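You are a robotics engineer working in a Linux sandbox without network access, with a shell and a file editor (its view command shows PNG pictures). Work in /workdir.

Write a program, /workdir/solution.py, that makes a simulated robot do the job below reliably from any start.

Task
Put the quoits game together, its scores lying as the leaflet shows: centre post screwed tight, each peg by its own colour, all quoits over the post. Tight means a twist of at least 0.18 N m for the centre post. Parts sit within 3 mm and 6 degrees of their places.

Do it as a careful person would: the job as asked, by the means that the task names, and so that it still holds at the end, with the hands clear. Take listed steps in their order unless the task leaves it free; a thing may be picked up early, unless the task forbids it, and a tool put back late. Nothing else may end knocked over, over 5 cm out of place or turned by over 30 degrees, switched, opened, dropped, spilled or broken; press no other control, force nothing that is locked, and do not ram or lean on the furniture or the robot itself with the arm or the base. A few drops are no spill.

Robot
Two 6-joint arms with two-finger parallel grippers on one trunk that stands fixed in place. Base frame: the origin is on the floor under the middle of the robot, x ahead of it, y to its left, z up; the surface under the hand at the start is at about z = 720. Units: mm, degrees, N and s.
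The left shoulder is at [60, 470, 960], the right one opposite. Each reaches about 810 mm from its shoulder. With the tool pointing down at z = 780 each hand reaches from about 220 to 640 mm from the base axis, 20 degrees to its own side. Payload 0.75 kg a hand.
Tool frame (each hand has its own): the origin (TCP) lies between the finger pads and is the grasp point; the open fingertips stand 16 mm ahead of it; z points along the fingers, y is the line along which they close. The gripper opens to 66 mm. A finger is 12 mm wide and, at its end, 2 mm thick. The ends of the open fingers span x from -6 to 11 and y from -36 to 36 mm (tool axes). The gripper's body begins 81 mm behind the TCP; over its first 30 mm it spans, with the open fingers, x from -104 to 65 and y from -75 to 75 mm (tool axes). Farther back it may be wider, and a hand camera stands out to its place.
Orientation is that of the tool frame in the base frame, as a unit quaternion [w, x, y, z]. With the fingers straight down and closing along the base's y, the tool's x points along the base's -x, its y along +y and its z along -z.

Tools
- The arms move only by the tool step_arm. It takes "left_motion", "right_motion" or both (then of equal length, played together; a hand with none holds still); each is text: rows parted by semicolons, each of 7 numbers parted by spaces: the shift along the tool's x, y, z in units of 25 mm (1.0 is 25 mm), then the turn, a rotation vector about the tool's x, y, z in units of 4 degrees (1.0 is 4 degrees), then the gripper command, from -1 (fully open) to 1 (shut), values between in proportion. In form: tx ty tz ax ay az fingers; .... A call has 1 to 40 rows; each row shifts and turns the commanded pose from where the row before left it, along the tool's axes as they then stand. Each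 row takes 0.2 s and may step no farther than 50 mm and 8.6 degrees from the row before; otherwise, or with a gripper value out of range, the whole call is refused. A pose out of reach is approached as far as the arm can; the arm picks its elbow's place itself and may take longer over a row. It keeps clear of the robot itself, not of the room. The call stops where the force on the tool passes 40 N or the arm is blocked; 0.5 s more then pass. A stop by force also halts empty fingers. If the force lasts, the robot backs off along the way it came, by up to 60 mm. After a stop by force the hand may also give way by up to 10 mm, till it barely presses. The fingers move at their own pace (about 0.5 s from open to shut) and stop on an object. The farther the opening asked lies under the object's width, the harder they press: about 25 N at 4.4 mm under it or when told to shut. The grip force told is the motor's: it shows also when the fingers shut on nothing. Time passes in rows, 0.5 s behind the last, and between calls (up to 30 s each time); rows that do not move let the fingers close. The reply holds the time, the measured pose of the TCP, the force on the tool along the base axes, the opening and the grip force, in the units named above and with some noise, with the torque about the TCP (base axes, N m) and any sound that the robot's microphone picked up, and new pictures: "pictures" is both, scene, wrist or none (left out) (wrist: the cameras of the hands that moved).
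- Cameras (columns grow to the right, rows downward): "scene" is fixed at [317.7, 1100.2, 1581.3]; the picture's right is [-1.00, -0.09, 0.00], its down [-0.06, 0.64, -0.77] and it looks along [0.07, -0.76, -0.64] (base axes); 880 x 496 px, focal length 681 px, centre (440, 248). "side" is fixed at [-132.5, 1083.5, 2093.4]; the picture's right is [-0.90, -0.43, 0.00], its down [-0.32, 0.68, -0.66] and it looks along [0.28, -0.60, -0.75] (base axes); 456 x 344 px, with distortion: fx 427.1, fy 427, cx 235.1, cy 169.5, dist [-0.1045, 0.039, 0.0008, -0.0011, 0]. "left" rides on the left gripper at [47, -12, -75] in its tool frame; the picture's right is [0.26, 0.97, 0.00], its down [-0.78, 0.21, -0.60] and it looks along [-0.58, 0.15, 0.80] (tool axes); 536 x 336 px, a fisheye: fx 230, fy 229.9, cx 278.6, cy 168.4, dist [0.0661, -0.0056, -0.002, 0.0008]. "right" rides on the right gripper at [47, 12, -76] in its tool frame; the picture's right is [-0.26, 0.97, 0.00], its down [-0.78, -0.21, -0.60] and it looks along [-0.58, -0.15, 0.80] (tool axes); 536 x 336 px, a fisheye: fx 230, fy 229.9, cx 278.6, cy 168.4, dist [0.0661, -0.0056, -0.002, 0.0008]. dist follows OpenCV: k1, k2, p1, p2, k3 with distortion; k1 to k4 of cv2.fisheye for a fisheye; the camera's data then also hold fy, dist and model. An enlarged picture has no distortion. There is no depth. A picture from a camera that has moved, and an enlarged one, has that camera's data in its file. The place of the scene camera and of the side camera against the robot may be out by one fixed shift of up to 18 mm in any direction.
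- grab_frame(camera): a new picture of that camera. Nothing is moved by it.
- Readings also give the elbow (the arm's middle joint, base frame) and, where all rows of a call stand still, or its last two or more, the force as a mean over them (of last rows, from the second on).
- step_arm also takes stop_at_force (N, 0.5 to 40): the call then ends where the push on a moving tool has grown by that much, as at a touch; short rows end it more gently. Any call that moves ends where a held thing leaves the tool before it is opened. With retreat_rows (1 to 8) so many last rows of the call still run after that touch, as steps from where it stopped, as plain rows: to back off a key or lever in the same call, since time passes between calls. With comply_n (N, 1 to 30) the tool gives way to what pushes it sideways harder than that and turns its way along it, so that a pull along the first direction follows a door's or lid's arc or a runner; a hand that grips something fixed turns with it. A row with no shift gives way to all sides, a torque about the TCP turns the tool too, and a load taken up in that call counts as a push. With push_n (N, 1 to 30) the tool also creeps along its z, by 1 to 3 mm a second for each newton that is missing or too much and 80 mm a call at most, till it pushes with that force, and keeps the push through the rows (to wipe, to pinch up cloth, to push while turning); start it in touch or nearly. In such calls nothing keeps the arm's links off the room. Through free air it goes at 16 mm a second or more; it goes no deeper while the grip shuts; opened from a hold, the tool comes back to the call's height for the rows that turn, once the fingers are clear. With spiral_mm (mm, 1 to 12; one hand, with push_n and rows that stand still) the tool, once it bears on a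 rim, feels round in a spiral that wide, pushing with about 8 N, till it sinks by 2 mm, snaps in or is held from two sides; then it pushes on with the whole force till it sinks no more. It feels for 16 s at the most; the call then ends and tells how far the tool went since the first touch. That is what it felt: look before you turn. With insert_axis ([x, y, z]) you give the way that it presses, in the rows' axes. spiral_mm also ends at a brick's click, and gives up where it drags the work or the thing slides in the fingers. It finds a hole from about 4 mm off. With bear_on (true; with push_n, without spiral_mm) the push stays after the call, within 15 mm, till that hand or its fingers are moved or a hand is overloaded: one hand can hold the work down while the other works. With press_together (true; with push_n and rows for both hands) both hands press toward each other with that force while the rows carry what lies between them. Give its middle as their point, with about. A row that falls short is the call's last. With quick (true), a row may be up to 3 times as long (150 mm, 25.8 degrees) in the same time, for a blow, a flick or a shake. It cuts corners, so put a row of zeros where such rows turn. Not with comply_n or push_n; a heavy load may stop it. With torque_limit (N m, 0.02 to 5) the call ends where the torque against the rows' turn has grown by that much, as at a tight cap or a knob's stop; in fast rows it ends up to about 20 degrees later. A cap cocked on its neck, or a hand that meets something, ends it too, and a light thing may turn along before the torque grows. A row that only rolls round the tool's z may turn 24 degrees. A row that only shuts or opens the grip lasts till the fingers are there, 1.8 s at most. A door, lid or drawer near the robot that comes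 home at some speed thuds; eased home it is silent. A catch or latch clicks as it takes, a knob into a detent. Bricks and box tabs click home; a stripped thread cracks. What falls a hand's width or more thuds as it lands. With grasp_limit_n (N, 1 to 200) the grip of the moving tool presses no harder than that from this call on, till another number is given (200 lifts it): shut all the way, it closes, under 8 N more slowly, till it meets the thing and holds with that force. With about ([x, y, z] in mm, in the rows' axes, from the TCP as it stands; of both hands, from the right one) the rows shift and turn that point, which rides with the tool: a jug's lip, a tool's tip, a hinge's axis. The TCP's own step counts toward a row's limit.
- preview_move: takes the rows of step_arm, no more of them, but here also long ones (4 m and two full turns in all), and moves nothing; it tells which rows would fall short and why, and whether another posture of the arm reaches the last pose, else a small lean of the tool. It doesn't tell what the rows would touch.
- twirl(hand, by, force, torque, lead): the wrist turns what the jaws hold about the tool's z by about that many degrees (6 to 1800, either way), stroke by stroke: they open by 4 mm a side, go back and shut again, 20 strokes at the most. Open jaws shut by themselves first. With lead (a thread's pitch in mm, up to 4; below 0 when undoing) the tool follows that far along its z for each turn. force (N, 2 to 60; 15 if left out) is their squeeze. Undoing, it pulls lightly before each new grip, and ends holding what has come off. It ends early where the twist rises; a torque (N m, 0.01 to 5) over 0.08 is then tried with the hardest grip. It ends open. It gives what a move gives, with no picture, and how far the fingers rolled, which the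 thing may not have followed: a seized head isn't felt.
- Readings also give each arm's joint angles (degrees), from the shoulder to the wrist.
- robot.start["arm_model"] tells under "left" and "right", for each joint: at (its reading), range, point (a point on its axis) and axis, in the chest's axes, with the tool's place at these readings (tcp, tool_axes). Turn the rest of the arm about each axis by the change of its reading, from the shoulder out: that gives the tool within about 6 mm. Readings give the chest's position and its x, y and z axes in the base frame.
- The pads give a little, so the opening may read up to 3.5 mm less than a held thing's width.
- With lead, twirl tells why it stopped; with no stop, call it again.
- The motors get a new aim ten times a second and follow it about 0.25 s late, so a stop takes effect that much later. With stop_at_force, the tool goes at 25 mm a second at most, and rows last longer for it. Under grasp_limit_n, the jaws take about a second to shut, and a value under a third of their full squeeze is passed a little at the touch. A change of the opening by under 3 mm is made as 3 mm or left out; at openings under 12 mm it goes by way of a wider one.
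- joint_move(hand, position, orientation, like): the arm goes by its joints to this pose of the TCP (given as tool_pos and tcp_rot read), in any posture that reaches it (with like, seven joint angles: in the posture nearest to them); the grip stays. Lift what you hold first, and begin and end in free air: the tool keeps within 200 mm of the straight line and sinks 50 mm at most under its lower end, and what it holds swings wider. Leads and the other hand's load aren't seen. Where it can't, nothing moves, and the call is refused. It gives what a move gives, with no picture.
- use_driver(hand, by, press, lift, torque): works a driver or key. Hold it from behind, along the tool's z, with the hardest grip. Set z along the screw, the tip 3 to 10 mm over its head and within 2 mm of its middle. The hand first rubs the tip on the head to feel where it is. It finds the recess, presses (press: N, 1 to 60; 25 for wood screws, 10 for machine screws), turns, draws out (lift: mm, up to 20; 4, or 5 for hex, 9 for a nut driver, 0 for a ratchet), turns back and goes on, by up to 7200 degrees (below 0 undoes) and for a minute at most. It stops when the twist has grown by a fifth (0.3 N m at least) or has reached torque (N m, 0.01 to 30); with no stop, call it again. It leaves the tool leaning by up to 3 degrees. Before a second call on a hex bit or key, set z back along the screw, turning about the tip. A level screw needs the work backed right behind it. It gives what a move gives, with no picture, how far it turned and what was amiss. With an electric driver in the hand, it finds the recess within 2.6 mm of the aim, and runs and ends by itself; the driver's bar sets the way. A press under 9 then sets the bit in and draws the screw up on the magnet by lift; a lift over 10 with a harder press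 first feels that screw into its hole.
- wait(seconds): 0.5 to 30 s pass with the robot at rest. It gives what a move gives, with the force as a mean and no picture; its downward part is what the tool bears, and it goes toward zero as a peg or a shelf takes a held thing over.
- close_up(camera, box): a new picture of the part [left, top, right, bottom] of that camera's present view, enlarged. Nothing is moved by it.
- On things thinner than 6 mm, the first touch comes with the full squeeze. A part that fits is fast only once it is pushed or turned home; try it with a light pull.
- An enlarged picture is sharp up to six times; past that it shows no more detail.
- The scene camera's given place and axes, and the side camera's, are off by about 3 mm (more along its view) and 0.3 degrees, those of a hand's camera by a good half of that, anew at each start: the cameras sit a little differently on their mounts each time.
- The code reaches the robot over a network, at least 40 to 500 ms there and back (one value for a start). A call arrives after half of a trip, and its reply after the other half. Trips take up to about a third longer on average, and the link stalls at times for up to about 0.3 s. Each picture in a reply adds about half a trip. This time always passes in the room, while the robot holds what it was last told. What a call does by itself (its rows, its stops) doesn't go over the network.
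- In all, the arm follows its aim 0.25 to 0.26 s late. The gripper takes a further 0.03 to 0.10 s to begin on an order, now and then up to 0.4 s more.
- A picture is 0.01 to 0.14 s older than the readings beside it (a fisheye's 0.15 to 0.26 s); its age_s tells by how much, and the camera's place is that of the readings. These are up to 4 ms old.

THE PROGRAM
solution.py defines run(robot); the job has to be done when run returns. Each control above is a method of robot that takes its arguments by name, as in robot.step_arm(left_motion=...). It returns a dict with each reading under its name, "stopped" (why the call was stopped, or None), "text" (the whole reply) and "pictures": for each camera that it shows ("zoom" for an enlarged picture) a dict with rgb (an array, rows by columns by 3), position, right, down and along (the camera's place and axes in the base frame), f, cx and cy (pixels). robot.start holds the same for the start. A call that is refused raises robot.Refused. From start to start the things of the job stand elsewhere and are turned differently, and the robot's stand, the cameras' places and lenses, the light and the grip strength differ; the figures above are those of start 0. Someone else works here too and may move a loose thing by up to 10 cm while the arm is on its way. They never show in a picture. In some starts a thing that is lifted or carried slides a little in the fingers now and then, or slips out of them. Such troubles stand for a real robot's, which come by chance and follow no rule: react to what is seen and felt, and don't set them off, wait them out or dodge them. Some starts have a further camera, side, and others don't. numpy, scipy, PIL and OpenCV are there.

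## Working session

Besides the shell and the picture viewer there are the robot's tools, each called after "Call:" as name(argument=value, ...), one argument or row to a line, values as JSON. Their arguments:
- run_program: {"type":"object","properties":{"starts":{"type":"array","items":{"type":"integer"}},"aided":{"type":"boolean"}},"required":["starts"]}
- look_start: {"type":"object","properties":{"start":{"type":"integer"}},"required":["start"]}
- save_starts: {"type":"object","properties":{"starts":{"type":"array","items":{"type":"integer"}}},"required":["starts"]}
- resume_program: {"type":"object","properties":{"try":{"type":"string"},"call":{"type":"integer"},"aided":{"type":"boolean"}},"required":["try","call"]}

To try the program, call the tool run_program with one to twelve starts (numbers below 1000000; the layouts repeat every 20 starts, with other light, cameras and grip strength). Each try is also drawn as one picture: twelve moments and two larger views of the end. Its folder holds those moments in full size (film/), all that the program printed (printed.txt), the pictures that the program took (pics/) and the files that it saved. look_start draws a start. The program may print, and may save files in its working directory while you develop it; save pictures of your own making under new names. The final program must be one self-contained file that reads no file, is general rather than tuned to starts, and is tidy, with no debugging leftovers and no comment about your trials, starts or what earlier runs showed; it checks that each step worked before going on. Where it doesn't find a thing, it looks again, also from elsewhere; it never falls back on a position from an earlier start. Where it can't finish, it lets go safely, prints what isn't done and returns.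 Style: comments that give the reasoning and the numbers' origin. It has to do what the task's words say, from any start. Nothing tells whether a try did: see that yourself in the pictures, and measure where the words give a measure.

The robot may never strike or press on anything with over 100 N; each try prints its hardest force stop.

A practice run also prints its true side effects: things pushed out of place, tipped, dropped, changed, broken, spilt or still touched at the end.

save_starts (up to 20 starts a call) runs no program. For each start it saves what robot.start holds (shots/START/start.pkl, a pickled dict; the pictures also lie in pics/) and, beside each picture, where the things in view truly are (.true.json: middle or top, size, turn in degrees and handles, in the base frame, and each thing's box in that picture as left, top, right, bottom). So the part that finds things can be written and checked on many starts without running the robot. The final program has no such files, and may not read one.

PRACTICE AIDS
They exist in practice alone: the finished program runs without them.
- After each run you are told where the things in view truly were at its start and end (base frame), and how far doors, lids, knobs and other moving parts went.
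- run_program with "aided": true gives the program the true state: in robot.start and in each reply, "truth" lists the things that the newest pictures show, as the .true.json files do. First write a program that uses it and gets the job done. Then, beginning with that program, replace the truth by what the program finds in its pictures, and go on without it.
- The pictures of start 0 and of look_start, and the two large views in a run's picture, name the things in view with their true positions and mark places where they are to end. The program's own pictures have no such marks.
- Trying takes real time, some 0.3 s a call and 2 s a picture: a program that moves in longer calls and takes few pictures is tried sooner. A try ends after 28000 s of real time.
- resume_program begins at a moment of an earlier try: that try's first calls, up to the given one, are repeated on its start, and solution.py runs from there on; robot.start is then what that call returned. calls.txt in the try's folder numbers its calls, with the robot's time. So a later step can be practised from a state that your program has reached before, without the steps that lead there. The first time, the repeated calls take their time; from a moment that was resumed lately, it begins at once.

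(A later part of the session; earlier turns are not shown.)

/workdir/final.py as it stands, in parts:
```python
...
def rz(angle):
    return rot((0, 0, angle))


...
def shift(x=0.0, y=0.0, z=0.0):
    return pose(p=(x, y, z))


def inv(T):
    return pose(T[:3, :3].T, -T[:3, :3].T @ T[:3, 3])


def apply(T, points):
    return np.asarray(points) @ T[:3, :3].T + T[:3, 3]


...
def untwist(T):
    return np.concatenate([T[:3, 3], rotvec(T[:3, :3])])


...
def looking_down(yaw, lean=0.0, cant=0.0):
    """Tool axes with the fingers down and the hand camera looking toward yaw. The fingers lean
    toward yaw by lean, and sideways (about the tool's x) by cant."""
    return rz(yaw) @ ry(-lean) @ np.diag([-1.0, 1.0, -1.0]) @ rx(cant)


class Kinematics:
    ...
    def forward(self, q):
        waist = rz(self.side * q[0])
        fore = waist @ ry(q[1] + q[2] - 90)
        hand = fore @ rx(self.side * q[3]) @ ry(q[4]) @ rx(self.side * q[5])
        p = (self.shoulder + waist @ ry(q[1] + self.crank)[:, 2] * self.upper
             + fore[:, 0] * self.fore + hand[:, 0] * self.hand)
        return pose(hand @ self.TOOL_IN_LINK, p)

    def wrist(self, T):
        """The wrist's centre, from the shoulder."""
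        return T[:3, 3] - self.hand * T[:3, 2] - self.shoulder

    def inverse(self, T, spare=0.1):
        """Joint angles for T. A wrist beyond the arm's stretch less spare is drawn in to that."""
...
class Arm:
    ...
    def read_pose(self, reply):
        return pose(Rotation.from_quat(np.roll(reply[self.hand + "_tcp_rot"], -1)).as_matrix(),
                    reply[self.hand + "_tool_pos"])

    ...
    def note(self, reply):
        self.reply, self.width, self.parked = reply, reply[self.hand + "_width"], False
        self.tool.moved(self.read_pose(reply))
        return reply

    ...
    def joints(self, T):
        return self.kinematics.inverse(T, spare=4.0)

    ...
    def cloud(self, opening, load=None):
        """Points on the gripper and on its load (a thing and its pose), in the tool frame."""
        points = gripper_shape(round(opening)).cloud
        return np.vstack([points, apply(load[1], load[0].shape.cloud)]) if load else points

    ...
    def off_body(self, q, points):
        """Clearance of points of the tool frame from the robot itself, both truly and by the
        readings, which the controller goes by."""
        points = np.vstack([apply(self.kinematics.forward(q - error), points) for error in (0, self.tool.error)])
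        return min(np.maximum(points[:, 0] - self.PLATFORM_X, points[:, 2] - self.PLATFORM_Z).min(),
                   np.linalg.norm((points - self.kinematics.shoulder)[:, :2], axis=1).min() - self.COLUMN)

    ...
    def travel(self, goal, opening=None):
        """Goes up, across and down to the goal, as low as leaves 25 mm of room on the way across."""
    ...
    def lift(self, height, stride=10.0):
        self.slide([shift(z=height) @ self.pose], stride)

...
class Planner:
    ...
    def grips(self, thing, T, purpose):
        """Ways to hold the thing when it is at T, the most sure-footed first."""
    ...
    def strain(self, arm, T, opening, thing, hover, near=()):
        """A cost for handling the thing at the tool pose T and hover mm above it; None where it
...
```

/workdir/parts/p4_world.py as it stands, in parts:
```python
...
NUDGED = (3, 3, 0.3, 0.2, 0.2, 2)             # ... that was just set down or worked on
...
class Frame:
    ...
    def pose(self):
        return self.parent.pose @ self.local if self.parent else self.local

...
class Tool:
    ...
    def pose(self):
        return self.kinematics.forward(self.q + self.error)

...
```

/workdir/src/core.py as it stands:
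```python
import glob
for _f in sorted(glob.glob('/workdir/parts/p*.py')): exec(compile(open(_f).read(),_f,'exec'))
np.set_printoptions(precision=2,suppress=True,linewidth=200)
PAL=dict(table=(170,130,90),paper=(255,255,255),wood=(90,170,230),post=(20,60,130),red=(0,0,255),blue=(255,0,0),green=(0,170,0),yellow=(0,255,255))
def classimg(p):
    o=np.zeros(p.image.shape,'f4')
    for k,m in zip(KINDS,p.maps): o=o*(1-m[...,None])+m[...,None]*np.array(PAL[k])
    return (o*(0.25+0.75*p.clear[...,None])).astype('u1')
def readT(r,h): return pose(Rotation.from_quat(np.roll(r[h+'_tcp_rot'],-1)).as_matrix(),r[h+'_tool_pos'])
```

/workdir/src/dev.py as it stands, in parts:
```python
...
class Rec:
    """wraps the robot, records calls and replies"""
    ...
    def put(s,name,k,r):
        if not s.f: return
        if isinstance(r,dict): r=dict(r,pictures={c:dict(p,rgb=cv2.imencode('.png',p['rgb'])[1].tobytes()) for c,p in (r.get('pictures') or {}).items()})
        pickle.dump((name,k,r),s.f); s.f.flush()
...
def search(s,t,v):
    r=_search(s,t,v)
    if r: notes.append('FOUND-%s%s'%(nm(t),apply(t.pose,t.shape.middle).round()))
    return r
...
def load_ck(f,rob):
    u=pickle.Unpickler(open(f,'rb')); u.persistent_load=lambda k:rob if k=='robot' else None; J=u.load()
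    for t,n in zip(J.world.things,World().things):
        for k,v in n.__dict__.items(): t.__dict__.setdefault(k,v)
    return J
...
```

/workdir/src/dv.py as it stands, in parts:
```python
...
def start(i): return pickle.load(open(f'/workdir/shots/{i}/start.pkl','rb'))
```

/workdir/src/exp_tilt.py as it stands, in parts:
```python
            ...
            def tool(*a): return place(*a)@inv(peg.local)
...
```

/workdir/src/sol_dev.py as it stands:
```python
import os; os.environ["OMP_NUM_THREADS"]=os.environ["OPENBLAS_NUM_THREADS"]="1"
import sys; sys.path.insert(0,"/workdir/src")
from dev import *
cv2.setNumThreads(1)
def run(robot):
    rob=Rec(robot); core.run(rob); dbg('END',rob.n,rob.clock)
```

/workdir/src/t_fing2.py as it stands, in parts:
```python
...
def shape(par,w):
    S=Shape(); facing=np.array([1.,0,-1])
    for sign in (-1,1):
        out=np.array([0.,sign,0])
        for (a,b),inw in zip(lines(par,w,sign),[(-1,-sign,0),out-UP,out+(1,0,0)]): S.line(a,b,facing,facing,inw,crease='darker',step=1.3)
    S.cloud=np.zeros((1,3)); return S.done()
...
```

View /workdir/runs/045_start102/film.png

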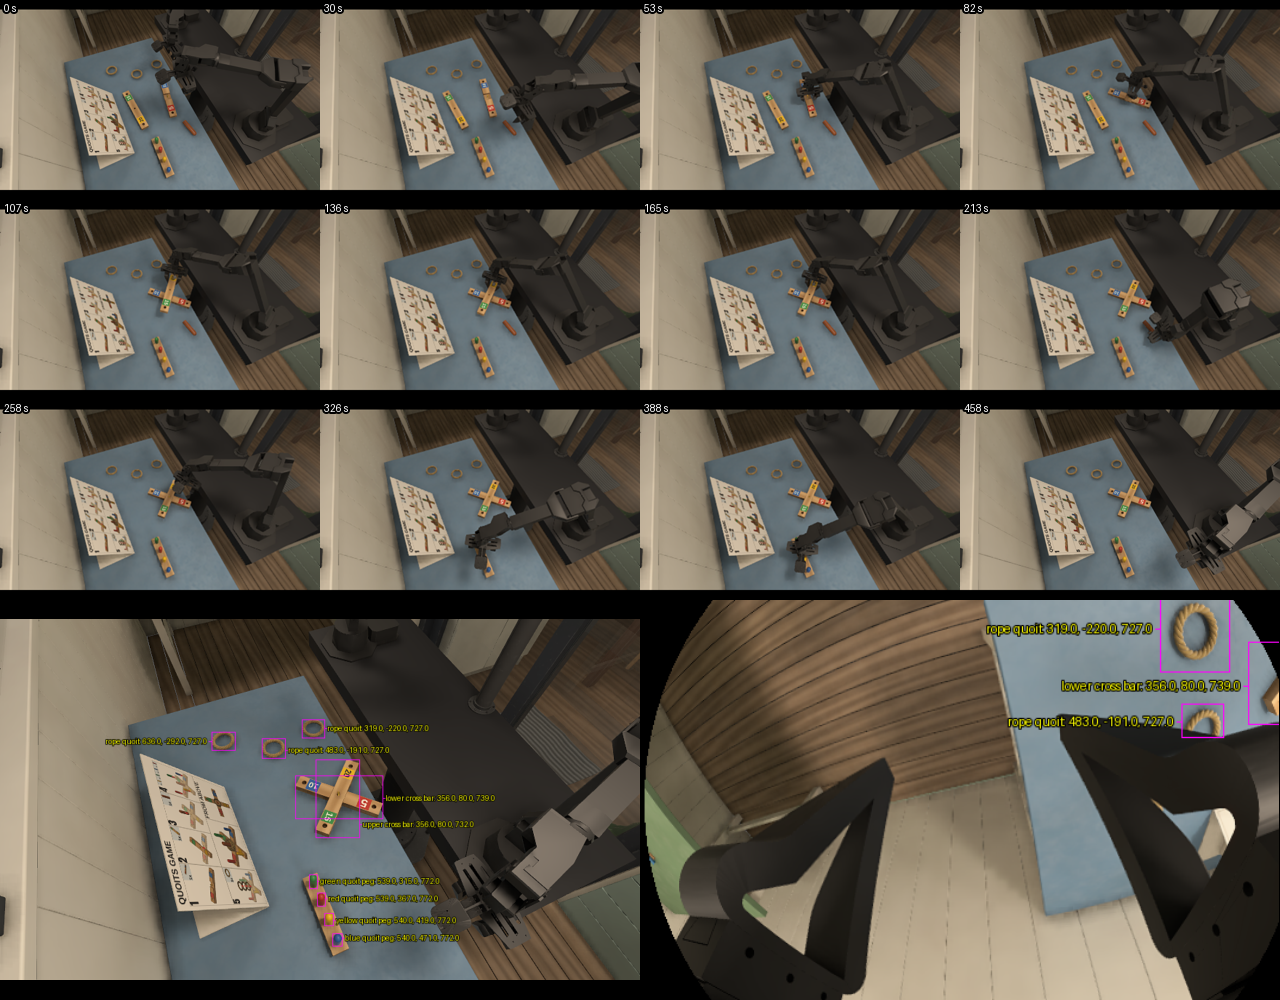

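```bash
cd /workdir && ls runs/045_start102 runs/045_start102/pics | head -30; ls runs/045_start102/pics | wc -l; cut -c1-170 runs/045_start102/calls.txt | sed -n '88,135p'
```

```text
runs/045_start102:
calls.txt
film
film.png
pics
printed.txt
solution.py

runs/045_start102/pics:
000_left.json
000_left.png
000_right.json
000_right.png
000_scene.json
000_scene.png
000_side.json
000_side.png
002_right.json
002_right.png
005_right.json
005_right.png
007_right.json
007_right.png
010_right.json
010_right.png
014_left.json
014_left.png
016_left.json
016_left.png
019_left.json
160
88 202.2 s grab_frame
89 206.1 s step_arm
90 206.4 s grab_frame
91 209.9 s step_arm
92 210.1 s grab_frame
93 212.5 s step_arm
94 212.8 s grab_frame
95 214.7 s step_arm
96 216.8 s step_arm
97 217.1 s grab_frame
98 222.0 s step_arm
99 223.6 s step_arm
100 225.3 s step_arm
101 226.4 s step_arm
102 230.2 s step_arm
103 230.4 s grab_frame
104 234.4 s step_arm
105 234.7 s grab_frame
106 241.8 s step_arm
107 242.0 s grab_frame
108 247.7 s step_arm
109 247.9 s grab_frame
110 253.1 s step_arm
111 257.9 s step_arm
112 258.2 s grab_frame
113 263.5 s step_arm
114 263.8 s grab_frame
115 270.1 s step_arm
116 270.3 s grab_frame
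117 273.5 s step_arm
118 273.8 s grab_frame
119 277.5 s step_arm
120 277.8 s grab_frame
121 281.6 s step_arm
122 281.8 s grab_frame
123 284.2 s step_arm
124 284.4 s grab_frame
125 291.0 s step_arm
126 292.6 s step_arm
127 294.7 s step_arm
128 297.6 s step_arm
129 297.9 s grab_frame
130 301.6 s step_arm
131 301.8 s grab_frame
132 305.6 s step_arm
133 305.9 s grab_frame
134 308.3 s step_arm
135 308.5 s grab_frame
```

```bash
cd /workdir && cat > src/mont.py <<'EOF'
import sys,glob,cv2,numpy as np
d=glob.glob('/workdir/runs/%03d_start%s'%(int(sys.argv[1]),sys.argv[2]))[0]; a,b=int(sys.argv[3]),int(sys.argv[4]); out=sys.argv[5]
fs=[f for f in sorted(glob.glob(d+'/pics/*.png')) if a<=int(f.split('/')[-1][:3])<=b][:12]
ims=[]
for f in fs:
    im=cv2.resize(cv2.imread(f),(430,270)); cv2.putText(im,f.split('/')[-1],(5,15),0,.5,(0,255,255),1); ims.append(im)
while len(ims)%3: ims.append(0*ims[0])
cv2.imwrite(out,np.vstack([np.hstack(ims[i:i+3]) for i in range(0,len(ims),3)]))
EOF
python3 src/mont.py 45 102 94 109 v/m102.png; cut -c1-100 runs/045_start107/calls.txt | sed -n '95,151p' | tr '\n' ';'
```

```text
95 204.2 s step_arm;96 206.2 s step_arm;97 206.4 s grab_frame;98 215.6 s step_arm;99 219.8 s step_arm;100 220.0 s grab_frame;101 223.6 s step_arm;102 223.8 s grab_frame;103 227.2 s step_arm;104 230.7 s step_arm;105 234.1 s step_arm;106 234.3 s grab_frame;107 236.7 s step_arm;108 236.8 s grab_frame;109 239.4 s step_arm;110 239.6 s grab_frame;111 241.4 s step_arm;112 243.8 s step_arm;113 244.0 s grab_frame;114 245.5 s step_arm;115 254.2 s step_arm;116 255.2 s step_arm;117 255.3 s grab_frame;118 264.1 s step_arm;119 264.3 s grab_frame;120 268.1 s step_arm;121 268.2 s grab_frame;122 270.0 s step_arm;123 273.6 s step_arm;124 273.8 s grab_frame;125 277.4 s step_arm;126 277.5 s grab_frame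;127 284.9 s step_arm;128 285.1 s grab_frame;129 286.6 s step_arm;130 286.7 s grab_frame;131 288.1 s step_arm;132 288.9 s step_arm;133 289.8 s step_arm;134 290.7 s step_arm;135 291.5 s step_arm;136 292.4 s step_arm;137 293.2 s step_arm;138 294.1 s step_arm;139 294.9 s step_arm;140 295.1 s grab_frame;141 297.7 s step_arm;142 297.8 s grab_frame;143 299.7 s step_arm;144 301.3 s step_arm;
```

View /workdir/v/m102.png

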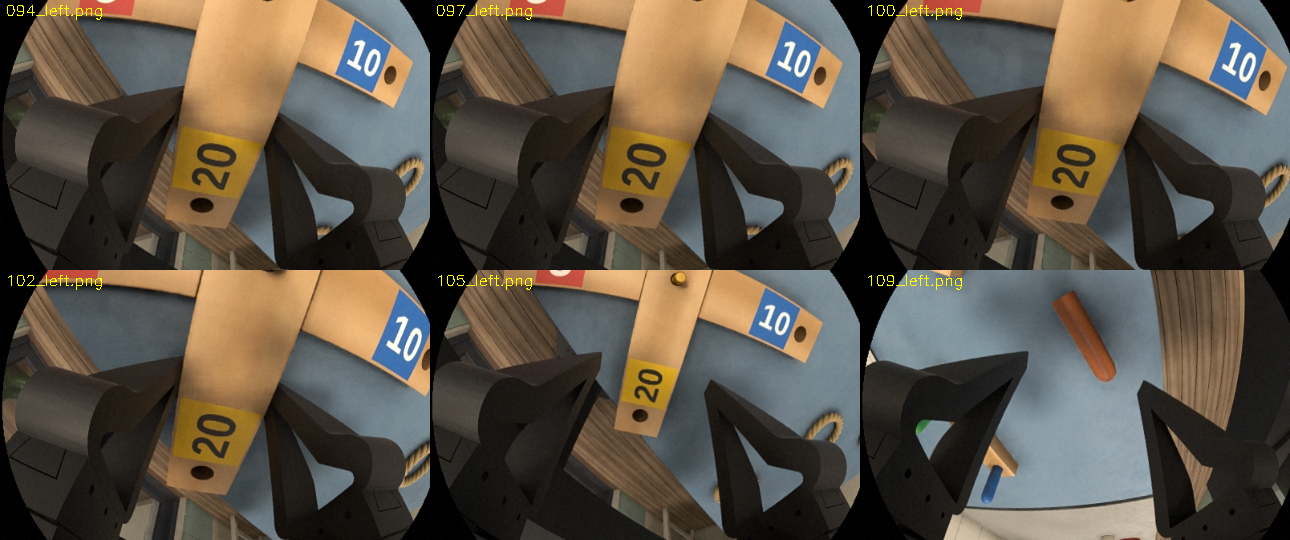

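```bash
cd /workdir && python3 src/mont.py 45 102 111 133 v/m102b.png; python3 src/mont.py 45 107 120 175 v/m107.png; ls runs/045_start107/pics/*.png | sed 's/.*\///' | tr '\n' ' '
```

```text
000_left.png 000_right.png 000_scene.png 000_side.png 002_right.png 005_right.png 007_right.png 010_right.png 014_left.png 016_left.png 019_left.png 021_left.png 026_right.png 028_right.png 031_right.png 033_right.png 037_right.png 039_right.png 042_right.png 046_right.png 051_right.png 055_left.png 058_left.png 062_left.png 064_left.png 068_left.png 071_left.png 073_left.png 076_left.png 081_left.png 086_right.png 089_right.png 091_right.png 093_right.png 097_right.png 099_right.png 102_right.png 106_right.png 111_left.png 114_left.png 116_left.png 118_left.png 121_left.png 125_left.png 127_left.png 132_left.png 134_left.png 137_left.png 140_left.png 145_left.png 147_left.png 150_left.png 153_left.png 155_left.png 158_left.png 160_left.png 170_left.png 172_left.png 
```

View /workdir/v/m102b.png

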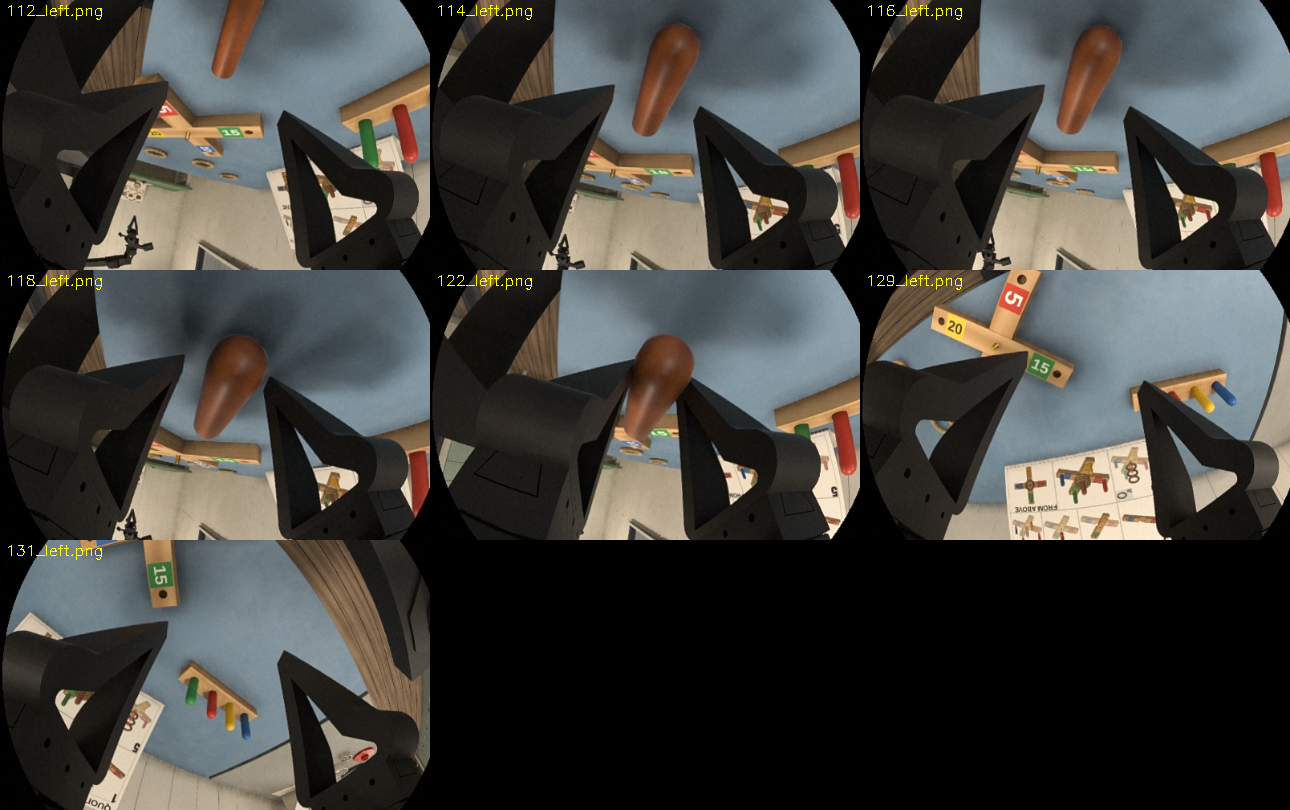

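```bash
cd /workdir && cp final.py final_045.py && cp src/sol_dev.py solution.py
```

```text
(no output)
```

Call:
run_program(
  starts=[102,107,106],
  aided=true,
)

```text
start 102: the program ran to its end; ended at 1298 s after 598 calls; force stops 0; side effects: none; picture: runs/046_start102/film.png
truly, at the start (base frame, mm): lower cross bar middle [362.0, 70.0, 739.0], turned -100.0 degrees; upper cross bar middle [583.0, 70.0, 732.0], turned -83.0 degrees; red quoit peg middle [539.0, 367.0, 772.0], turned -90.0 degrees; blue quoit peg middle [540.0, 471.0, 772.0], turned -90.0 degrees; green quoit peg middle [539.0, 315.0, 772.0], turned -90.0 degrees; yellow quoit peg middle [540.0, 419.0, 772.0], turned -90.0 degrees; rope quoit middle [319.0, -220.0, 727.0], turned 108.0 degrees; rope quoit middle [483.0, -191.0, 727.0], turned 55.0 degrees; rope quoit middle [636.0, -292.0, 727.0], turned 161.0 degrees; centre post middle [330.0, 311.0, 733.0], turned -77.0 degrees
truly, at the end (base frame, mm): lower cross bar middle [355.0, 79.0, 739.0], turned -46.0 degrees; upper cross bar middle [355.0, 79.0, 732.0], turned 45.0 degrees; red quoit peg middle [273.0, 164.0, 770.0], turned 29.0 degrees; blue quoit peg middle [437.0, -6.0, 770.0], turned -123.0 degrees; green quoit peg middle [439.0, 163.0, 770.0], turned -32.0 degrees; yellow quoit peg middle [272.0, -4.0, 770.0], turned 127.0 degrees; rope quoit middle [354.0, 80.0, 751.0], turned -147.0 degrees; rope quoit middle [354.0, 78.0, 765.0], turned 39.0 degrees; rope quoit middle [354.0, 80.0, 779.0], turned 175.0 degrees; centre post middle [355.0, 79.0, 795.0], turned 60.0 degrees
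upper bar: the left arm stopped: stopped in row 7 (left hand): the held thing left the tool; the commanded pose is now the measured one
upper bar: the left arm stopped: stopped in row 10 (left hand): the held thing left the tool; the commanded pose is now the measured one
upper bar: the upper bar has shifted in the fingers
The post took a twist of about 0.29 N m.
The game is put together.

start 107: the program ran to its end; ended at 1257 s after 614 calls; force stops 0; side effects: none; picture: runs/046_start107/film.png
truly, at the start (base frame, mm): lower cross bar middle [322.0, 168.0, 739.0], turned -7.0 degrees; upper cross bar middle [372.0, -4.0, 732.0], turned 47.0 degrees; red quoit peg middle [436.0, 339.0, 772.0], turned -87.0 degrees; blue quoit peg middle [430.0, 443.0, 772.0], turned -87.0 degrees; green quoit peg middle [438.0, 287.0, 772.0], turned -87.0 degrees; yellow quoit peg middle [433.0, 391.0, 772.0], turned -87.0 degrees; rope quoit middle [254.0, -284.0, 727.0], turned 118.0 degrees; rope quoit middle [410.0, -262.0, 727.0], turned -109.0 degrees; rope quoit middle [697.0, -221.0, 727.0], turned 17.0 degrees; centre post middle [220.0, 328.0, 733.0], turned 85.0 degrees; leaflet middle [655.0, 144.0, 853.0], turned -89.0 degrees
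truly, at the end (base frame, mm): lower cross bar middle [349.0, 82.0, 739.0], turned -136.0 degrees; upper cross bar middle [349.0, 82.0, 732.0], turned -45.0 degrees; red quoit peg middle [433.0, 165.0, 770.0], turned 31.0 degrees; blue quoit peg middle [264.0, 0.0, 770.0], turned 3.0 degrees; green quoit peg middle [432.0, -1.0, 770.0], turned 169.0 degrees; yellow quoit peg middle [265.0, 166.0, 770.0], turned -44.0 degrees; rope quoit middle [350.0, 81.0, 751.0], turned 13.0 degrees; rope quoit middle [351.0, 81.0, 765.0], turned -4.0 degrees; rope quoit middle [348.0, 83.0, 779.0], turned 76.0 degrees; centre post middle [349.0, 82.0, 795.0], turned 76.0 degrees
The post took a twist of about 0.31 N m.
The game is put together.

start 106: the program ran to its end; ended at 1328 s after 567 calls; force stops 0; side effects: none; picture: runs/046_start106/film.png
truly, at the start (base frame, mm): lower cross bar middle [383.0, 53.0, 739.0], turned 39.0 degrees; upper cross bar middle [419.0, -133.0, 732.0], turned 23.0 degrees; red quoit peg middle [458.0, 265.0, 772.0], turned -86.0 degrees; blue quoit peg middle [452.0, 368.0, 772.0], turned -86.0 degrees; green quoit peg middle [462.0, 213.0, 772.0], turned -86.0 degrees; yellow quoit peg middle [455.0, 316.0, 772.0], turned -86.0 degrees; rope quoit middle [298.0, -322.0, 727.0], turned -102.0 degrees; rope quoit middle [435.0, -350.0, 727.0], turned -40.0 degrees; rope quoit middle [716.0, -301.0, 727.0], turned 42.0 degrees; centre post middle [357.0, 279.0, 733.0], turned 11.0 degrees
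truly, at the end (base frame, mm): lower cross bar middle [380.0, 53.0, 739.0], turned 37.0 degrees; upper cross bar middle [380.0, 53.0, 732.0], turned 127.0 degrees; red quoit peg middle [286.0, -17.0, 770.0], turned 10.0 degrees; blue quoit peg middle [475.0, 124.0, 770.0], turned -140.0 degrees; green quoit peg middle [309.0, 147.0, 770.0], turned -20.0 degrees; yellow quoit peg middle [451.0, -42.0, 770.0], turned -177.0 degrees; rope quoit middle [381.0, 53.0, 751.0], turned 159.0 degrees; rope quoit middle [378.0, 54.0, 765.0], turned 101.0 degrees; rope quoit middle [379.0, 54.0, 779.0], turned 123.0 degrees; centre post middle [380.0, 53.0, 795.0], turned 90.0 degrees
The post took a twist of about 0.27 N m.
The game is put together.
```

```bash
cd /workdir && python3 src/mont.py 45 107 111 150 v/m107.png;  python3 src/mont.py 45 107 153 175 v/m107b.png
```

```text
(no output)
```

View /workdir/v/m107.png

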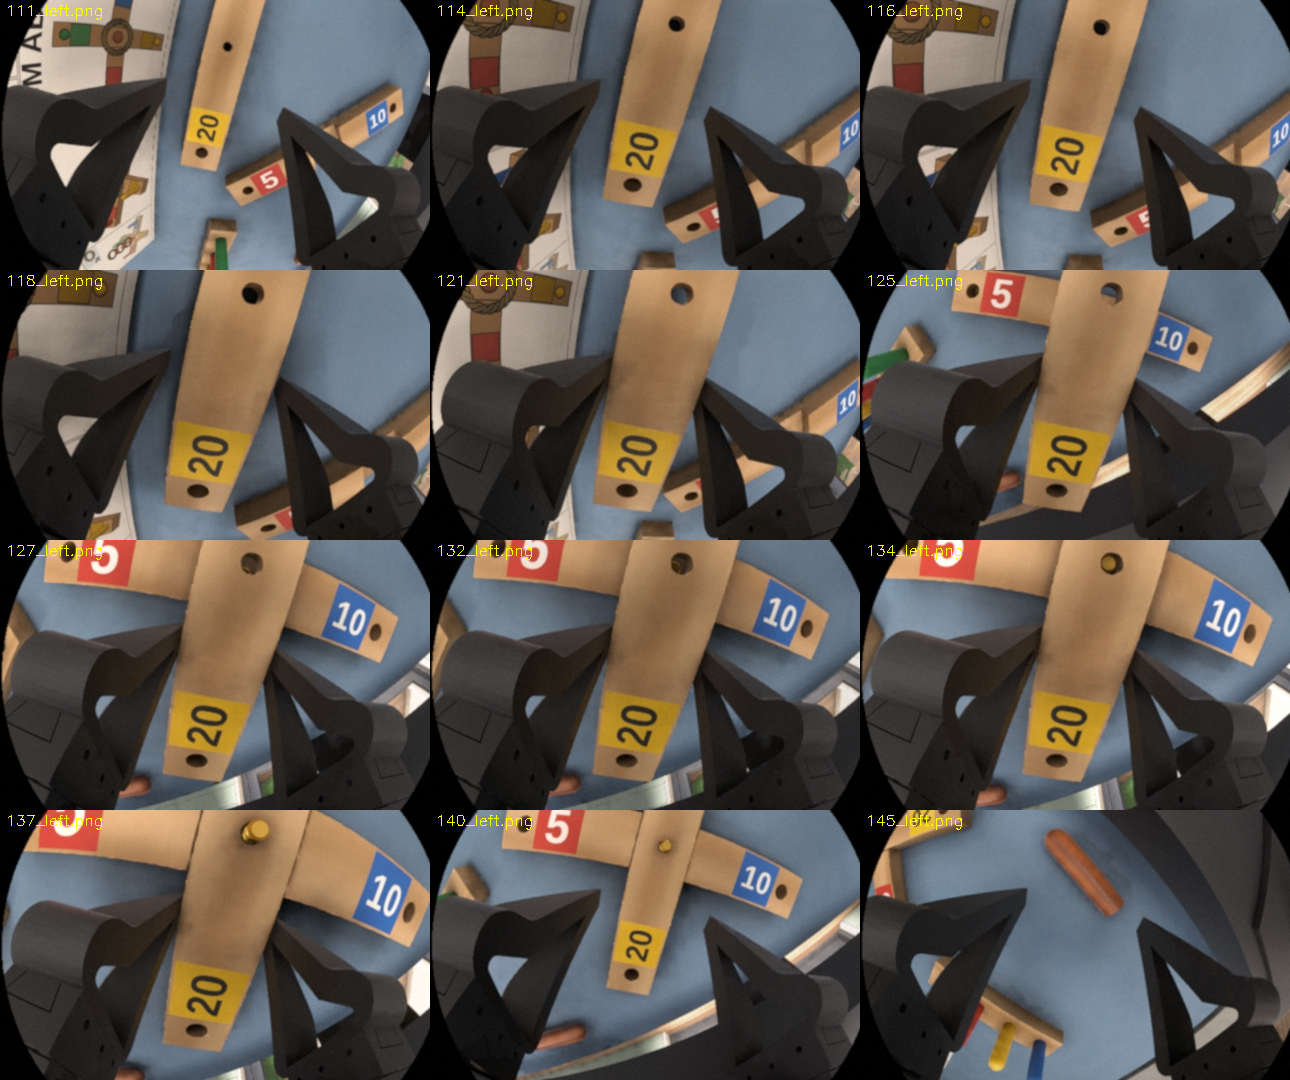

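View /workdir/v/m107b.png

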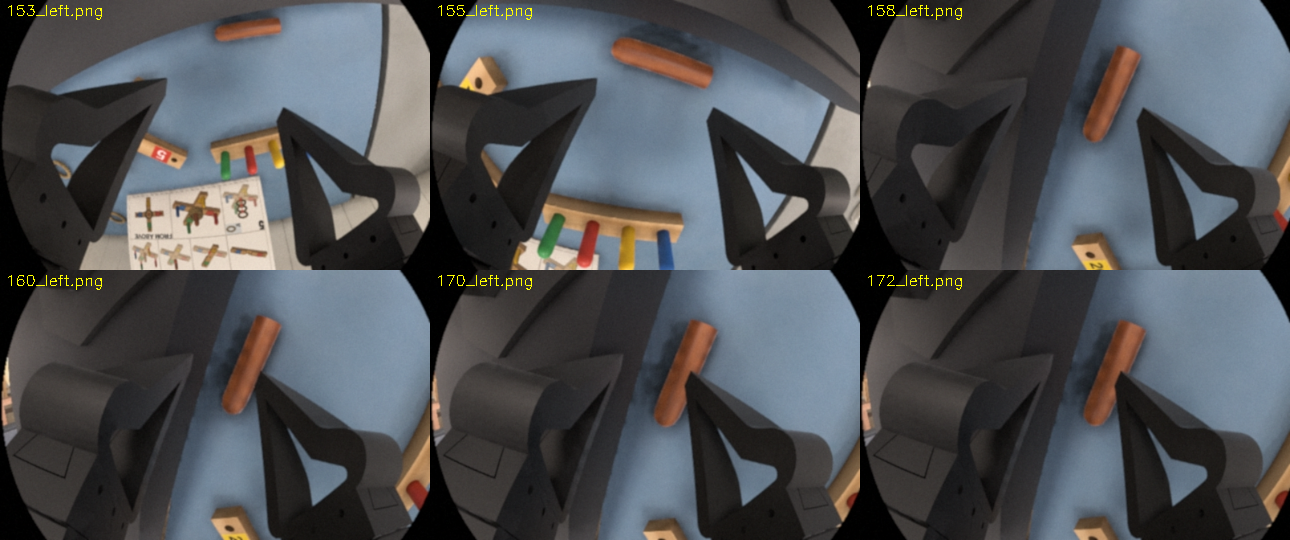

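```bash
cd /workdir && cat src/sol_res.py; sed -n 80,140p src/dev.py; grep -E "STEP|TAKE" runs/046_start107/dbg.txt | head -12 | cut -c1-200; ls runs/046_start107 | head -20; cat runs/045_start107/pics/158_left.json | tr -d ' \n' | cut -c1-400; echo;  cat runs/045_start107/pics/160_left.json | tr -d ' \n' | cut -c1-400; echo; cat runs/045_start107/pics/172_left.json | tr -d ' \n' | cut -c1-400
```

```text
import os; os.environ["OMP_NUM_THREADS"]=os.environ["OPENBLAS_NUM_THREADS"]="1"
import sys; sys.path.insert(0,"/workdir/src")
from dev import *
cv2.setNumThreads(1)
def run(robot):
    rob=Rec(robot); J=load_ck('/workdir/runs/CK',rob)
    BODY
    dbg('END',rob.n,rob.clock)
    if f and f.in_view>=24: notes.append('%s:%d/%.2f%s%s'%(nm(t),f.in_view,f.quality,last['gate'],{True:'',False:'!',None:'?'}[r]))
    return r
def search(s,t,v):
    r=_search(s,t,v)
    if r: notes.append('FOUND-%s%s'%(nm(t),apply(t.pose,t.shape.middle).round()))
    return r
def look(s,data=None):
    notes.clear(); v=_look(s,data); n=s.robot.n
    tag='%03d%s'%(n,s.hand[0]); dbg('  look',tag,*notes)
    if SHOTS: os.makedirs('ov',exist_ok=True); cv2.imwrite('ov/%s.jpg'%tag,overlay(s.world,v),[1,88])
    return v
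Arm.look=look; World.track=track; World.search=search; View.fit=fit; World.absorb=absorb
_err=Arm.error
def error(s,g,p):
    o,t=_err(s,g,p); dbg('  err',o,t); return o,t
Arm.error=error
def compare(W,rob):
    for t in W.things:
        if t.known and rob.truth:
            c=apply(t.pose,t.shape.middle); key=t.name.split()[0]
            c2=[u for u in rob.truth if key in u['name'] and ('peg' in u['name'])==('peg' in t.name)]
            if c2:
                u=min(c2,key=lambda u:np.linalg.norm(c-u['centre'])); dbg('   cmp',t.name,c.round(1),'true',u['centre'],'yaw %.1f'%heading(t.pose[:,0]),u['yaw'],u['tilt'])
_play=Arm.play
JOINTS=False
def play(s,path,**k):
    a0,q0=s.aim,s.tool.q; r=_play(s,path,**k)
    if JOINTS: dbg('     n%d'%len(path),'back',path[min(1,len(path)-1)]-a0,'daim',path[-1]-a0,'dq',s.tool.q-q0,'lag',path[-1]-s.tool.q)
    return r
Arm.play=play
class _P(pickle.Pickler):
    def persistent_id(s,o): return 'robot' if isinstance(o,Rec) else 'view' if isinstance(o,View) else None
def save_ck(J,f=None):
    with open(f or 'ck_%03d.pkl'%J.robot.n,'wb') as h: _P(h).dump(J)
def load_ck(f,rob):
    u=pickle.Unpickler(open(f,'rb')); u.persistent_load=lambda k:rob if k=='robot' else None; J=u.load()
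    for t,n in zip(J.world.things,World().things):
        for k,v in n.__dict__.items(): t.__dict__.setdefault(k,v)
    return J
def tr(rob,*keys):
    for u in rob.truth or ():
        if any(k in u['name'] for k in keys): dbg('      TRUE',u['name'],u['centre'],'yaw',u['yaw'],'tilt',u['tilt'],u['foot_top_z'])
STEP upper bar call 18 clock 34.2
TAKE upper bar right 0.0 [  2.5   0.   21.   -0.  180.   -0. ] [55.81 59.85 53.64 -0.16 66.5   9.79]
TAKE lower bar left 1.44 [  38.5    0.    21.     0.  -180.     0. ] [45.31 37.82 99.5   0.18 42.83 37.66]
TAKE upper bar right 4.64 [-59.22   0.    22.27  -0.   168.    -0.  ] [ 51.14  32.64 111.77 -10.06  24.93  29.67]
TAKE upper bar left 2.79 [  48.11   -0.     21.02    0.   -168.     -0.  ] [ 40.22  67.97  38.05  10.02  66.5  126.89]
STEP centre post call 121 clock 252.0
TAKE centre post left 8.67 [ -9.05   3.5   54.    20.37  88.32 -20.37] [ 30.84  26.95 132.25  14.64  45.7  -77.91]
TAKE centre post left 1.0 [  -7.     -0.     75.83 -155.88   -0.01  -90.  ] [ 57.45  31.73 124.14 -38.34  46.05 149.74]
TAKE centre post left 0.0 [   0.      0.     80.     90.   -155.88    0.  ] [ 40.41  19.4  119.28   0.1   41.4   40.34]
STEP red peg call 266 clock 553.0
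TAKE red peg left 0.0 [   0.65   -2.41   50.   -109.58 -142.8     0.  ] [ 19.5   28.96 107.27   0.36  43.87 -55.76]
STEP blue peg call 319 clock 649.9
calls.txt
ck_018.pkl
ck_121.pkl
ck_266.pkl
ck_319.pkl
ck_377.pkl
ck_430.pkl
ck_506.pkl
ck_540.pkl
ck_567.pkl
dbg.txt
film
film.png
log.pkl
ov
pics
printed.txt
solution.py
{"position":[232.6,399.5,924.0],"right":[0.8432,0.3932,-0.3667],"down":[0.494,-0.8355,0.2404],"along":[-0.2119,-0.3839,-0.8987],"f":230.0,"cx":278.6,"cy":168.4,"fy":229.9,"dist":[0.0661,-0.0056,-0.002,0.0008],"model":"fisheye","age_s":0.214}

{"position":[232.0,399.9,918.7],"right":[0.8436,0.3933,-0.3656],"down":[0.4931,-0.8368,0.2379],"along":[-0.2124,-0.381,-0.8999],"f":230.0,"cx":278.6,"cy":168.4,"fy":229.9,"dist":[0.0661,-0.0056,-0.002,0.0008],"model":"fisheye","age_s":0.222}

{"position":[226.6,405.8,905.8],"right":[0.8455,0.3798,-0.3752],"down":[0.4841,-0.8417,0.2391],"along":[-0.2249,-0.3839,-0.8955],"f":230.0,"cx":278.6,"cy":168.4,"fy":229.9,"dist":[0.0661,-0.0056,-0.002,0.0008],"model":"fisheye","age_s":0.227}
```

```bash
cd /workdir && cat > solution.py <<'EOF'
import os; os.environ["OMP_NUM_THREADS"]=os.environ["OPENBLAS_NUM_THREADS"]="1"
import sys; sys.path.insert(0,"/workdir/src")
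from dev import *
cv2.setNumThreads(1)
def run(robot):
    rob=Rec(robot); J=load_ck('/workdir/runs/046_start107/ck_121.pkl',rob)
    r=rob.wait(seconds=0.5)
    for a in J.arms:
        a.note(r); a.command=a.read_pose(r)
    a=J.arms[0]; J.arms[1].parked=True
    print(a.tool.q, a.tool.error, a.pose[:3,3], a.command[:3,3])
    down=a.command[:3,:3].T@np.array([0,0,-10.])/25
    r=rob.preview_move(left_motion='; '.join(['%f %f %f 0 0 0 0'%tuple(down)]*11))
    print(r['text'][:900]); print([k for k in r if k not in('text',)])
    for k in range(0,11):
        T=shift(z=-10*k)@a.command; q=a.kinematics.inverse(T); print(k,q.round(1),round(a.off_body(q+a.tool.error,a.cloud(37)),1), round(np.linalg.norm(a.kinematics.wrist(T))))
    print(a.kinematics.low,a.kinematics.high)
EOF
```

```text
(no output)
```

Call:
resume_program(
  try="045_start107",
  call=128,
  aided=true,
)

```text
start 107: the program ran to its end; ended at 287 s after 2 calls; force stops 0; side effects: none; picture: runs/047_start107/film.png
truly, at the start (base frame, mm): lower cross bar middle [322.0, 168.0, 739.0], turned -7.0 degrees; upper cross bar middle [372.0, -4.0, 732.0], turned 47.0 degrees; red quoit peg middle [436.0, 339.0, 772.0], turned -87.0 degrees; blue quoit peg middle [430.0, 443.0, 772.0], turned -87.0 degrees; green quoit peg middle [438.0, 287.0, 772.0], turned -87.0 degrees; yellow quoit peg middle [433.0, 391.0, 772.0], turned -87.0 degrees; rope quoit middle [254.0, -284.0, 727.0], turned 118.0 degrees; rope quoit middle [410.0, -262.0, 727.0], turned -109.0 degrees; rope quoit middle [697.0, -221.0, 727.0], turned 17.0 degrees; centre post middle [220.0, 328.0, 733.0], turned 85.0 degrees; leaflet middle [655.0, 144.0, 853.0], turned -89.0 degrees
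truly, at the end (base frame, mm): lower cross bar middle [348.0, 84.0, 739.0], turned -135.0 degrees; upper cross bar middle [348.0, 84.0, 732.0], turned -45.0 degrees; red quoit peg middle [436.0, 339.0, 772.0], turned -87.0 degrees; blue quoit peg middle [430.0, 443.0, 772.0], turned -87.0 degrees; green quoit peg middle [438.0, 287.0, 772.0], turned -87.0 degrees; yellow quoit peg middle [433.0, 391.0, 772.0], turned -87.0 degrees; rope quoit middle [254.0, -284.0, 727.0], turned 118.0 degrees; rope quoit middle [410.0, -262.0, 727.0], turned -109.0 degrees; rope quoit middle [697.0, -221.0, 727.0], turned 17.0 degrees; centre post middle [204.0, 377.0, 733.0], turned 177.0 degrees
[ 29.43   6.68 134.99   3.66  68.28 -56.79] [ 1.94  0.52 -0.24 -4.45 -1.62 -1.2 ] [220.05 375.28 838.43] [211.5 370.8 842.7]
left hand would fall short: row 1, 2, 3, 4, 5, 6, 7, 8, 9, 10, 11 (row 1: the arm would meet the robot's body; short by 5.0 mm and 0.0 degrees; no clear posture reaches the last pose from here; it does with the tool turned by [-1.0, 15.0, 4.0] degrees about the base axes)
['stopped', 'left hand would fall short', 'truth', 'pictures']
0 [ 29.4   6.7 135.    3.7  68.3 -56.8] 13.7 286
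1 [ 29.4   8.5 135.4   3.7  66.1 -56.9] 10.9 284
2 [ 29.4  10.3 135.7   3.8  64.  -57.1] 10.9 282
3 [ 29.4  12.2 135.9   3.9  61.8 -57.3] 10.9 281
4 [ 29.4  14.2 136.1   3.9  59.7 -57.4] 10.9 281
5 [ 29.4  16.2 136.2   4.   57.6 -57.6] 10.9 280
6 [ 29.4  18.3 136.2   4.1  55.6 -57.8] 10.9 280
7 [ 29.4  20.3 136.1   4.2  53.6 -57.9] 10.9 280
8 [ 29.4  22.4 135.9   4.3  51.6 -58.1] 10.9 281
9 [ 29.4  24.6 135.7   4.5  49.7 -58.3] 10.8 282
10 [ 29.4  26.7 135.4   4.6  47.9 -58.5] 7.5 284
[-175. -104.    2. -175. -105. -175.] [175.  70. 178. 175. 126. 175.]
```

```bash
cd /workdir && cat > solution.py <<'EOF'
import os; os.environ["OMP_NUM_THREADS"]=os.environ["OPENBLAS_NUM_THREADS"]="1"
import sys,re; sys.path.insert(0,"/workdir/src")
from dev import *
cv2.setNumThreads(1)
def run(robot):
    rob=Rec(robot); rob.f=None; J=load_ck('/workdir/runs/046_start107/ck_121.pkl',rob)
    r=rob.wait(seconds=0.5)
    for a in J.arms:
        a.note(r); a.command=a.read_pose(r)
    a=J.arms[0]; W=J.world; P=J.planner; post=W.post
    a.lift(80); a.travel(pose(looking_down(0),(380,350,950)))
    def pv(Ts,opening):
        poses=[a.command]+[a.kinematics.forward(a.joints(T)-a.tool.error) for T in Ts]
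        rows=[(*untwist(inv(A)@B)/np.repeat([25,4],3),1-2*opening/66) for A,B in zip(poses,poses[1:])]
        try: r=rob.preview_move(left_motion='; '.join(' '.join('%f'%v for v in row) for row in rows))
        except rob.Refused as e: return 'REF'+str(e)
        return r.get('left hand would fall short')
    out=[]; rng=np.random.default_rng(0)
    cases=[(204,377,-115)]+[(rng.uniform(195,235),rng.uniform(200,560),rng.uniform(0,360)) for _ in range(22)]
    for x,y,yaw in cases:
        T=pose(rz(yaw))@post.stances[0]; T[:2,3]+=(x,y)-apply(T,post.shape.middle)[:2]; post.put(W.table,T,NUDGED)
        if apply(post.pose,post.shape.cloud)[:,0].min()<165: continue
        res=[]
        for g in P.grips(post,post.pose,'carry'):
            G=post.pose@g.tool
            if P.strain(a,G,g.opening,post,35) is None: continue
            t=pv([shift(z=z)@G for z in (170,130,97,65,32,0)],g.opening); res.append(t); out.append((G,g.opening,t))
            if len(res)>=8: break
        print(round(x),round(y),round(yaw),[t and t[:t.index('(')]+re.search(r'short by \S+',t).group(0)[8:] if t and '(' in t else t for t in res])
    pickle.dump((out,a.tool.error),open('pv.pkl','wb'))
EOF
```

```text
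(no output)
```

Call:
resume_program(
  try="045_start107",
  call=128,
)

```text
start 107: the program ran to its end; ended at 307 s after 87 calls; force stops 0; side effects: none; picture: runs/048_start107/film.png
truly, at the start (base frame, mm): lower cross bar middle [322.0, 168.0, 739.0], turned -7.0 degrees; upper cross bar middle [372.0, -4.0, 732.0], turned 47.0 degrees; red quoit peg middle [436.0, 339.0, 772.0], turned -87.0 degrees; blue quoit peg middle [430.0, 443.0, 772.0], turned -87.0 degrees; green quoit peg middle [438.0, 287.0, 772.0], turned -87.0 degrees; yellow quoit peg middle [433.0, 391.0, 772.0], turned -87.0 degrees; rope quoit middle [254.0, -284.0, 727.0], turned 118.0 degrees; rope quoit middle [410.0, -262.0, 727.0], turned -109.0 degrees; rope quoit middle [697.0, -221.0, 727.0], turned 17.0 degrees; centre post middle [220.0, 328.0, 733.0], turned 85.0 degrees; leaflet middle [655.0, 144.0, 853.0], turned -89.0 degrees
truly, at the end (base frame, mm): lower cross bar middle [348.0, 84.0, 739.0], turned -135.0 degrees; upper cross bar middle [348.0, 84.0, 732.0], turned -45.0 degrees; red quoit peg middle [436.0, 339.0, 772.0], turned -87.0 degrees; blue quoit peg middle [430.0, 443.0, 772.0], turned -87.0 degrees; green quoit peg middle [438.0, 287.0, 772.0], turned -87.0 degrees; yellow quoit peg middle [433.0, 391.0, 772.0], turned -87.0 degrees; rope quoit middle [254.0, -284.0, 727.0], turned 118.0 degrees; rope quoit middle [410.0, -262.0, 727.0], turned -109.0 degrees; rope quoit middle [697.0, -221.0, 727.0], turned 17.0 degrees; centre post middle [204.0, 377.0, 733.0], turned 177.0 degrees; leaflet middle [655.0, 144.0, 853.0], turned -89.0 degrees
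204 377 -115 ['row 4, 5, 6  26.0', 'row 4, 5, 6  28.0', 'row 4, 5, 6  26.0', 'row 4, 5, 6  19.0', 'row 4, 5, 6  20.0', 'row 4, 5, 6  18.0']
220 297 15 [None, None, None, None, None, None, None, None]
219 463 196 [None]
232 494 1 [None, None, None, 'row 1, 2, 3, 4, 5, 6  37.0']
229 212 263 [None]
220 338 359 ['row 1, 2, 3, 4, 5, 6  46.0', 'row 1, 2, 3, 4, 5, 6  37.0', 'row 1, 2, 3, 4, 5, 6  44.0', 'row 1, 2, 3, 4, 5, 6  48.0']
234 447 234 [None, None, None, None, None, None, None, None]
223 340 49 [None, None, None, 'row 5, 6  10.0', None, None, None, None]
224 389 112 ['row 6  28.0', None, None, None, None, None, None, None]
209 406 116 ['row 4, 5, 6  24.0', None, 'row 4, 5, 6  24.0', None, 'row 4, 5, 6  13.0', 'row 4  5.0']
219 322 141 [None, None, None, None, None, None]
231 282 224 [None, None, None, None, None, None, None, None]
198 500 283 []
227 283 19 [None, None, None, None, None, None, None, None]
218 308 242 ['row 5, 6  18.0', 'row 4, 5, 6  20.0', 'row 4, 5, 6  24.0', None, None, None, None, None]
```

```bash
cd /workdir && cat > solution.py <<'EOF'
def run(robot):
    print(robot.start['text'][:900])
    for i in range(14):
        r=robot.grab_frame(camera='scene')
        print(r.get('clock'),[(u['centre'],u['yaw'],u['tilt']) for u in r.get('truth') or () if 'post' in u['name']])
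        if i>5: robot.wait(seconds=0.5)
EOF
```

```text
(no output)
```

Call:
resume_program(
  try="045_start102",
  call=98,
  aided=true,
)

```text
start 102: the program ran to its end; ended at 237 s after 22 calls; force stops 0; side effects: qt post on the floor; picture: runs/049_start102/film.png
truly, at the start (base frame, mm): lower cross bar middle [362.0, 70.0, 739.0], turned -100.0 degrees; upper cross bar middle [583.0, 70.0, 732.0], turned -83.0 degrees; red quoit peg middle [539.0, 367.0, 772.0], turned -90.0 degrees; blue quoit peg middle [540.0, 471.0, 772.0], turned -90.0 degrees; green quoit peg middle [539.0, 315.0, 772.0], turned -90.0 degrees; yellow quoit peg middle [540.0, 419.0, 772.0], turned -90.0 degrees; rope quoit middle [319.0, -220.0, 727.0], turned 108.0 degrees; rope quoit middle [483.0, -191.0, 727.0], turned 55.0 degrees; rope quoit middle [636.0, -292.0, 727.0], turned 161.0 degrees; centre post middle [330.0, 311.0, 733.0], turned -77.0 degrees
truly, at the end (base frame, mm): lower cross bar middle [356.0, 80.0, 739.0], turned -45.0 degrees; upper cross bar middle [356.0, 80.0, 732.0], turned 45.0 degrees; red quoit peg middle [539.0, 367.0, 772.0], turned -90.0 degrees; blue quoit peg middle [540.0, 471.0, 772.0], turned -90.0 degrees; green quoit peg middle [539.0, 315.0, 772.0], turned -90.0 degrees; yellow quoit peg middle [540.0, 419.0, 772.0], turned -90.0 degrees; rope quoit middle [319.0, -220.0, 727.0], turned 108.0 degrees; rope quoit middle [483.0, -191.0, 727.0], turned 55.0 degrees; rope quoit middle [636.0, -292.0, 727.0], turned 161.0 degrees; centre post middle [391.0, 364.0, 13.0], turned 35.0 degrees
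clock: 222.0
left_tool_pos: [318.2, 311.5, 804.1]
left_tcp_rot: [0.121, 0.118, 0.942, -0.291]
left_contact_force: [-0.3, -0.4, 0.8]
left_ft_torque: [0.11, -0.02, 0.06]
left_width: 0.0
left_grip_force: 18.0
left_joint angles: [10.8, 11.4, 0.0, 146.5, 83.9, 32.7, -80.8]
left_elbow: [175.9, 447.8, 1241.9]
right_tool_pos: [307.6, -542.7, 998.4]
right_tcp_rot: [0.023, 0.019, 1.0, 0.0]
right_contact_force: [1.9, -0.3, 1.3]
right_ft_torque: [0.06, 0.05, -0.03]
right_width: 66.1
right_grip_force: 0.1
right_joint angles: [-16.9, -19.4, 0.0, 121.9, 0.7, 75.1, -14.9]
right_elbow: [17.9, -457.0, 1263.0]
left joints allow a turn about the tool's z of: [90.0, -250.0]
chest position: [0.0, -0.2, 960.1]
chest axes: [[1.0, 0.0, 0.0], [0.0, 1.0, 0.0], [0.0, 0.0, 1.0]]
stopped in row 12 (left hand): the held thing left the tool; the commanded pose is now the measured one
None [([86.0, 154.0, 165.0], -20.0, 111)]
None [([93.0, 174.0, 98.0], -24.0, 23)]
None [([171.0, 211.0, 19.0], -161.0, 100)]
None [([221.0, 242.0, 13.0], -144.0, 90)]
None [([264.0, 273.0, 13.0], 35.0, 90)]
None [([299.0, 298.0, 13.0], -145.0, 90)]
None [([328.0, 319.0, 13.0], 35.0, 90)]
None [([391.0, 364.0, 13.0], 35.0, 90)]
None [([391.0, 364.0, 13.0], 35.0, 90)]
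None [([391.0, 364.0, 13.0], 35.0, 90)]
None [([391.0, 364.0, 13.0], 35.0, 90)]
None [([391.0, 364.0, 13.0], 35.0, 90)]
None [([391.0, 364.0, 13.0], 35.0, 90)]
None [([391.0, 364.0, 13.0], 35.0, 90)]
```

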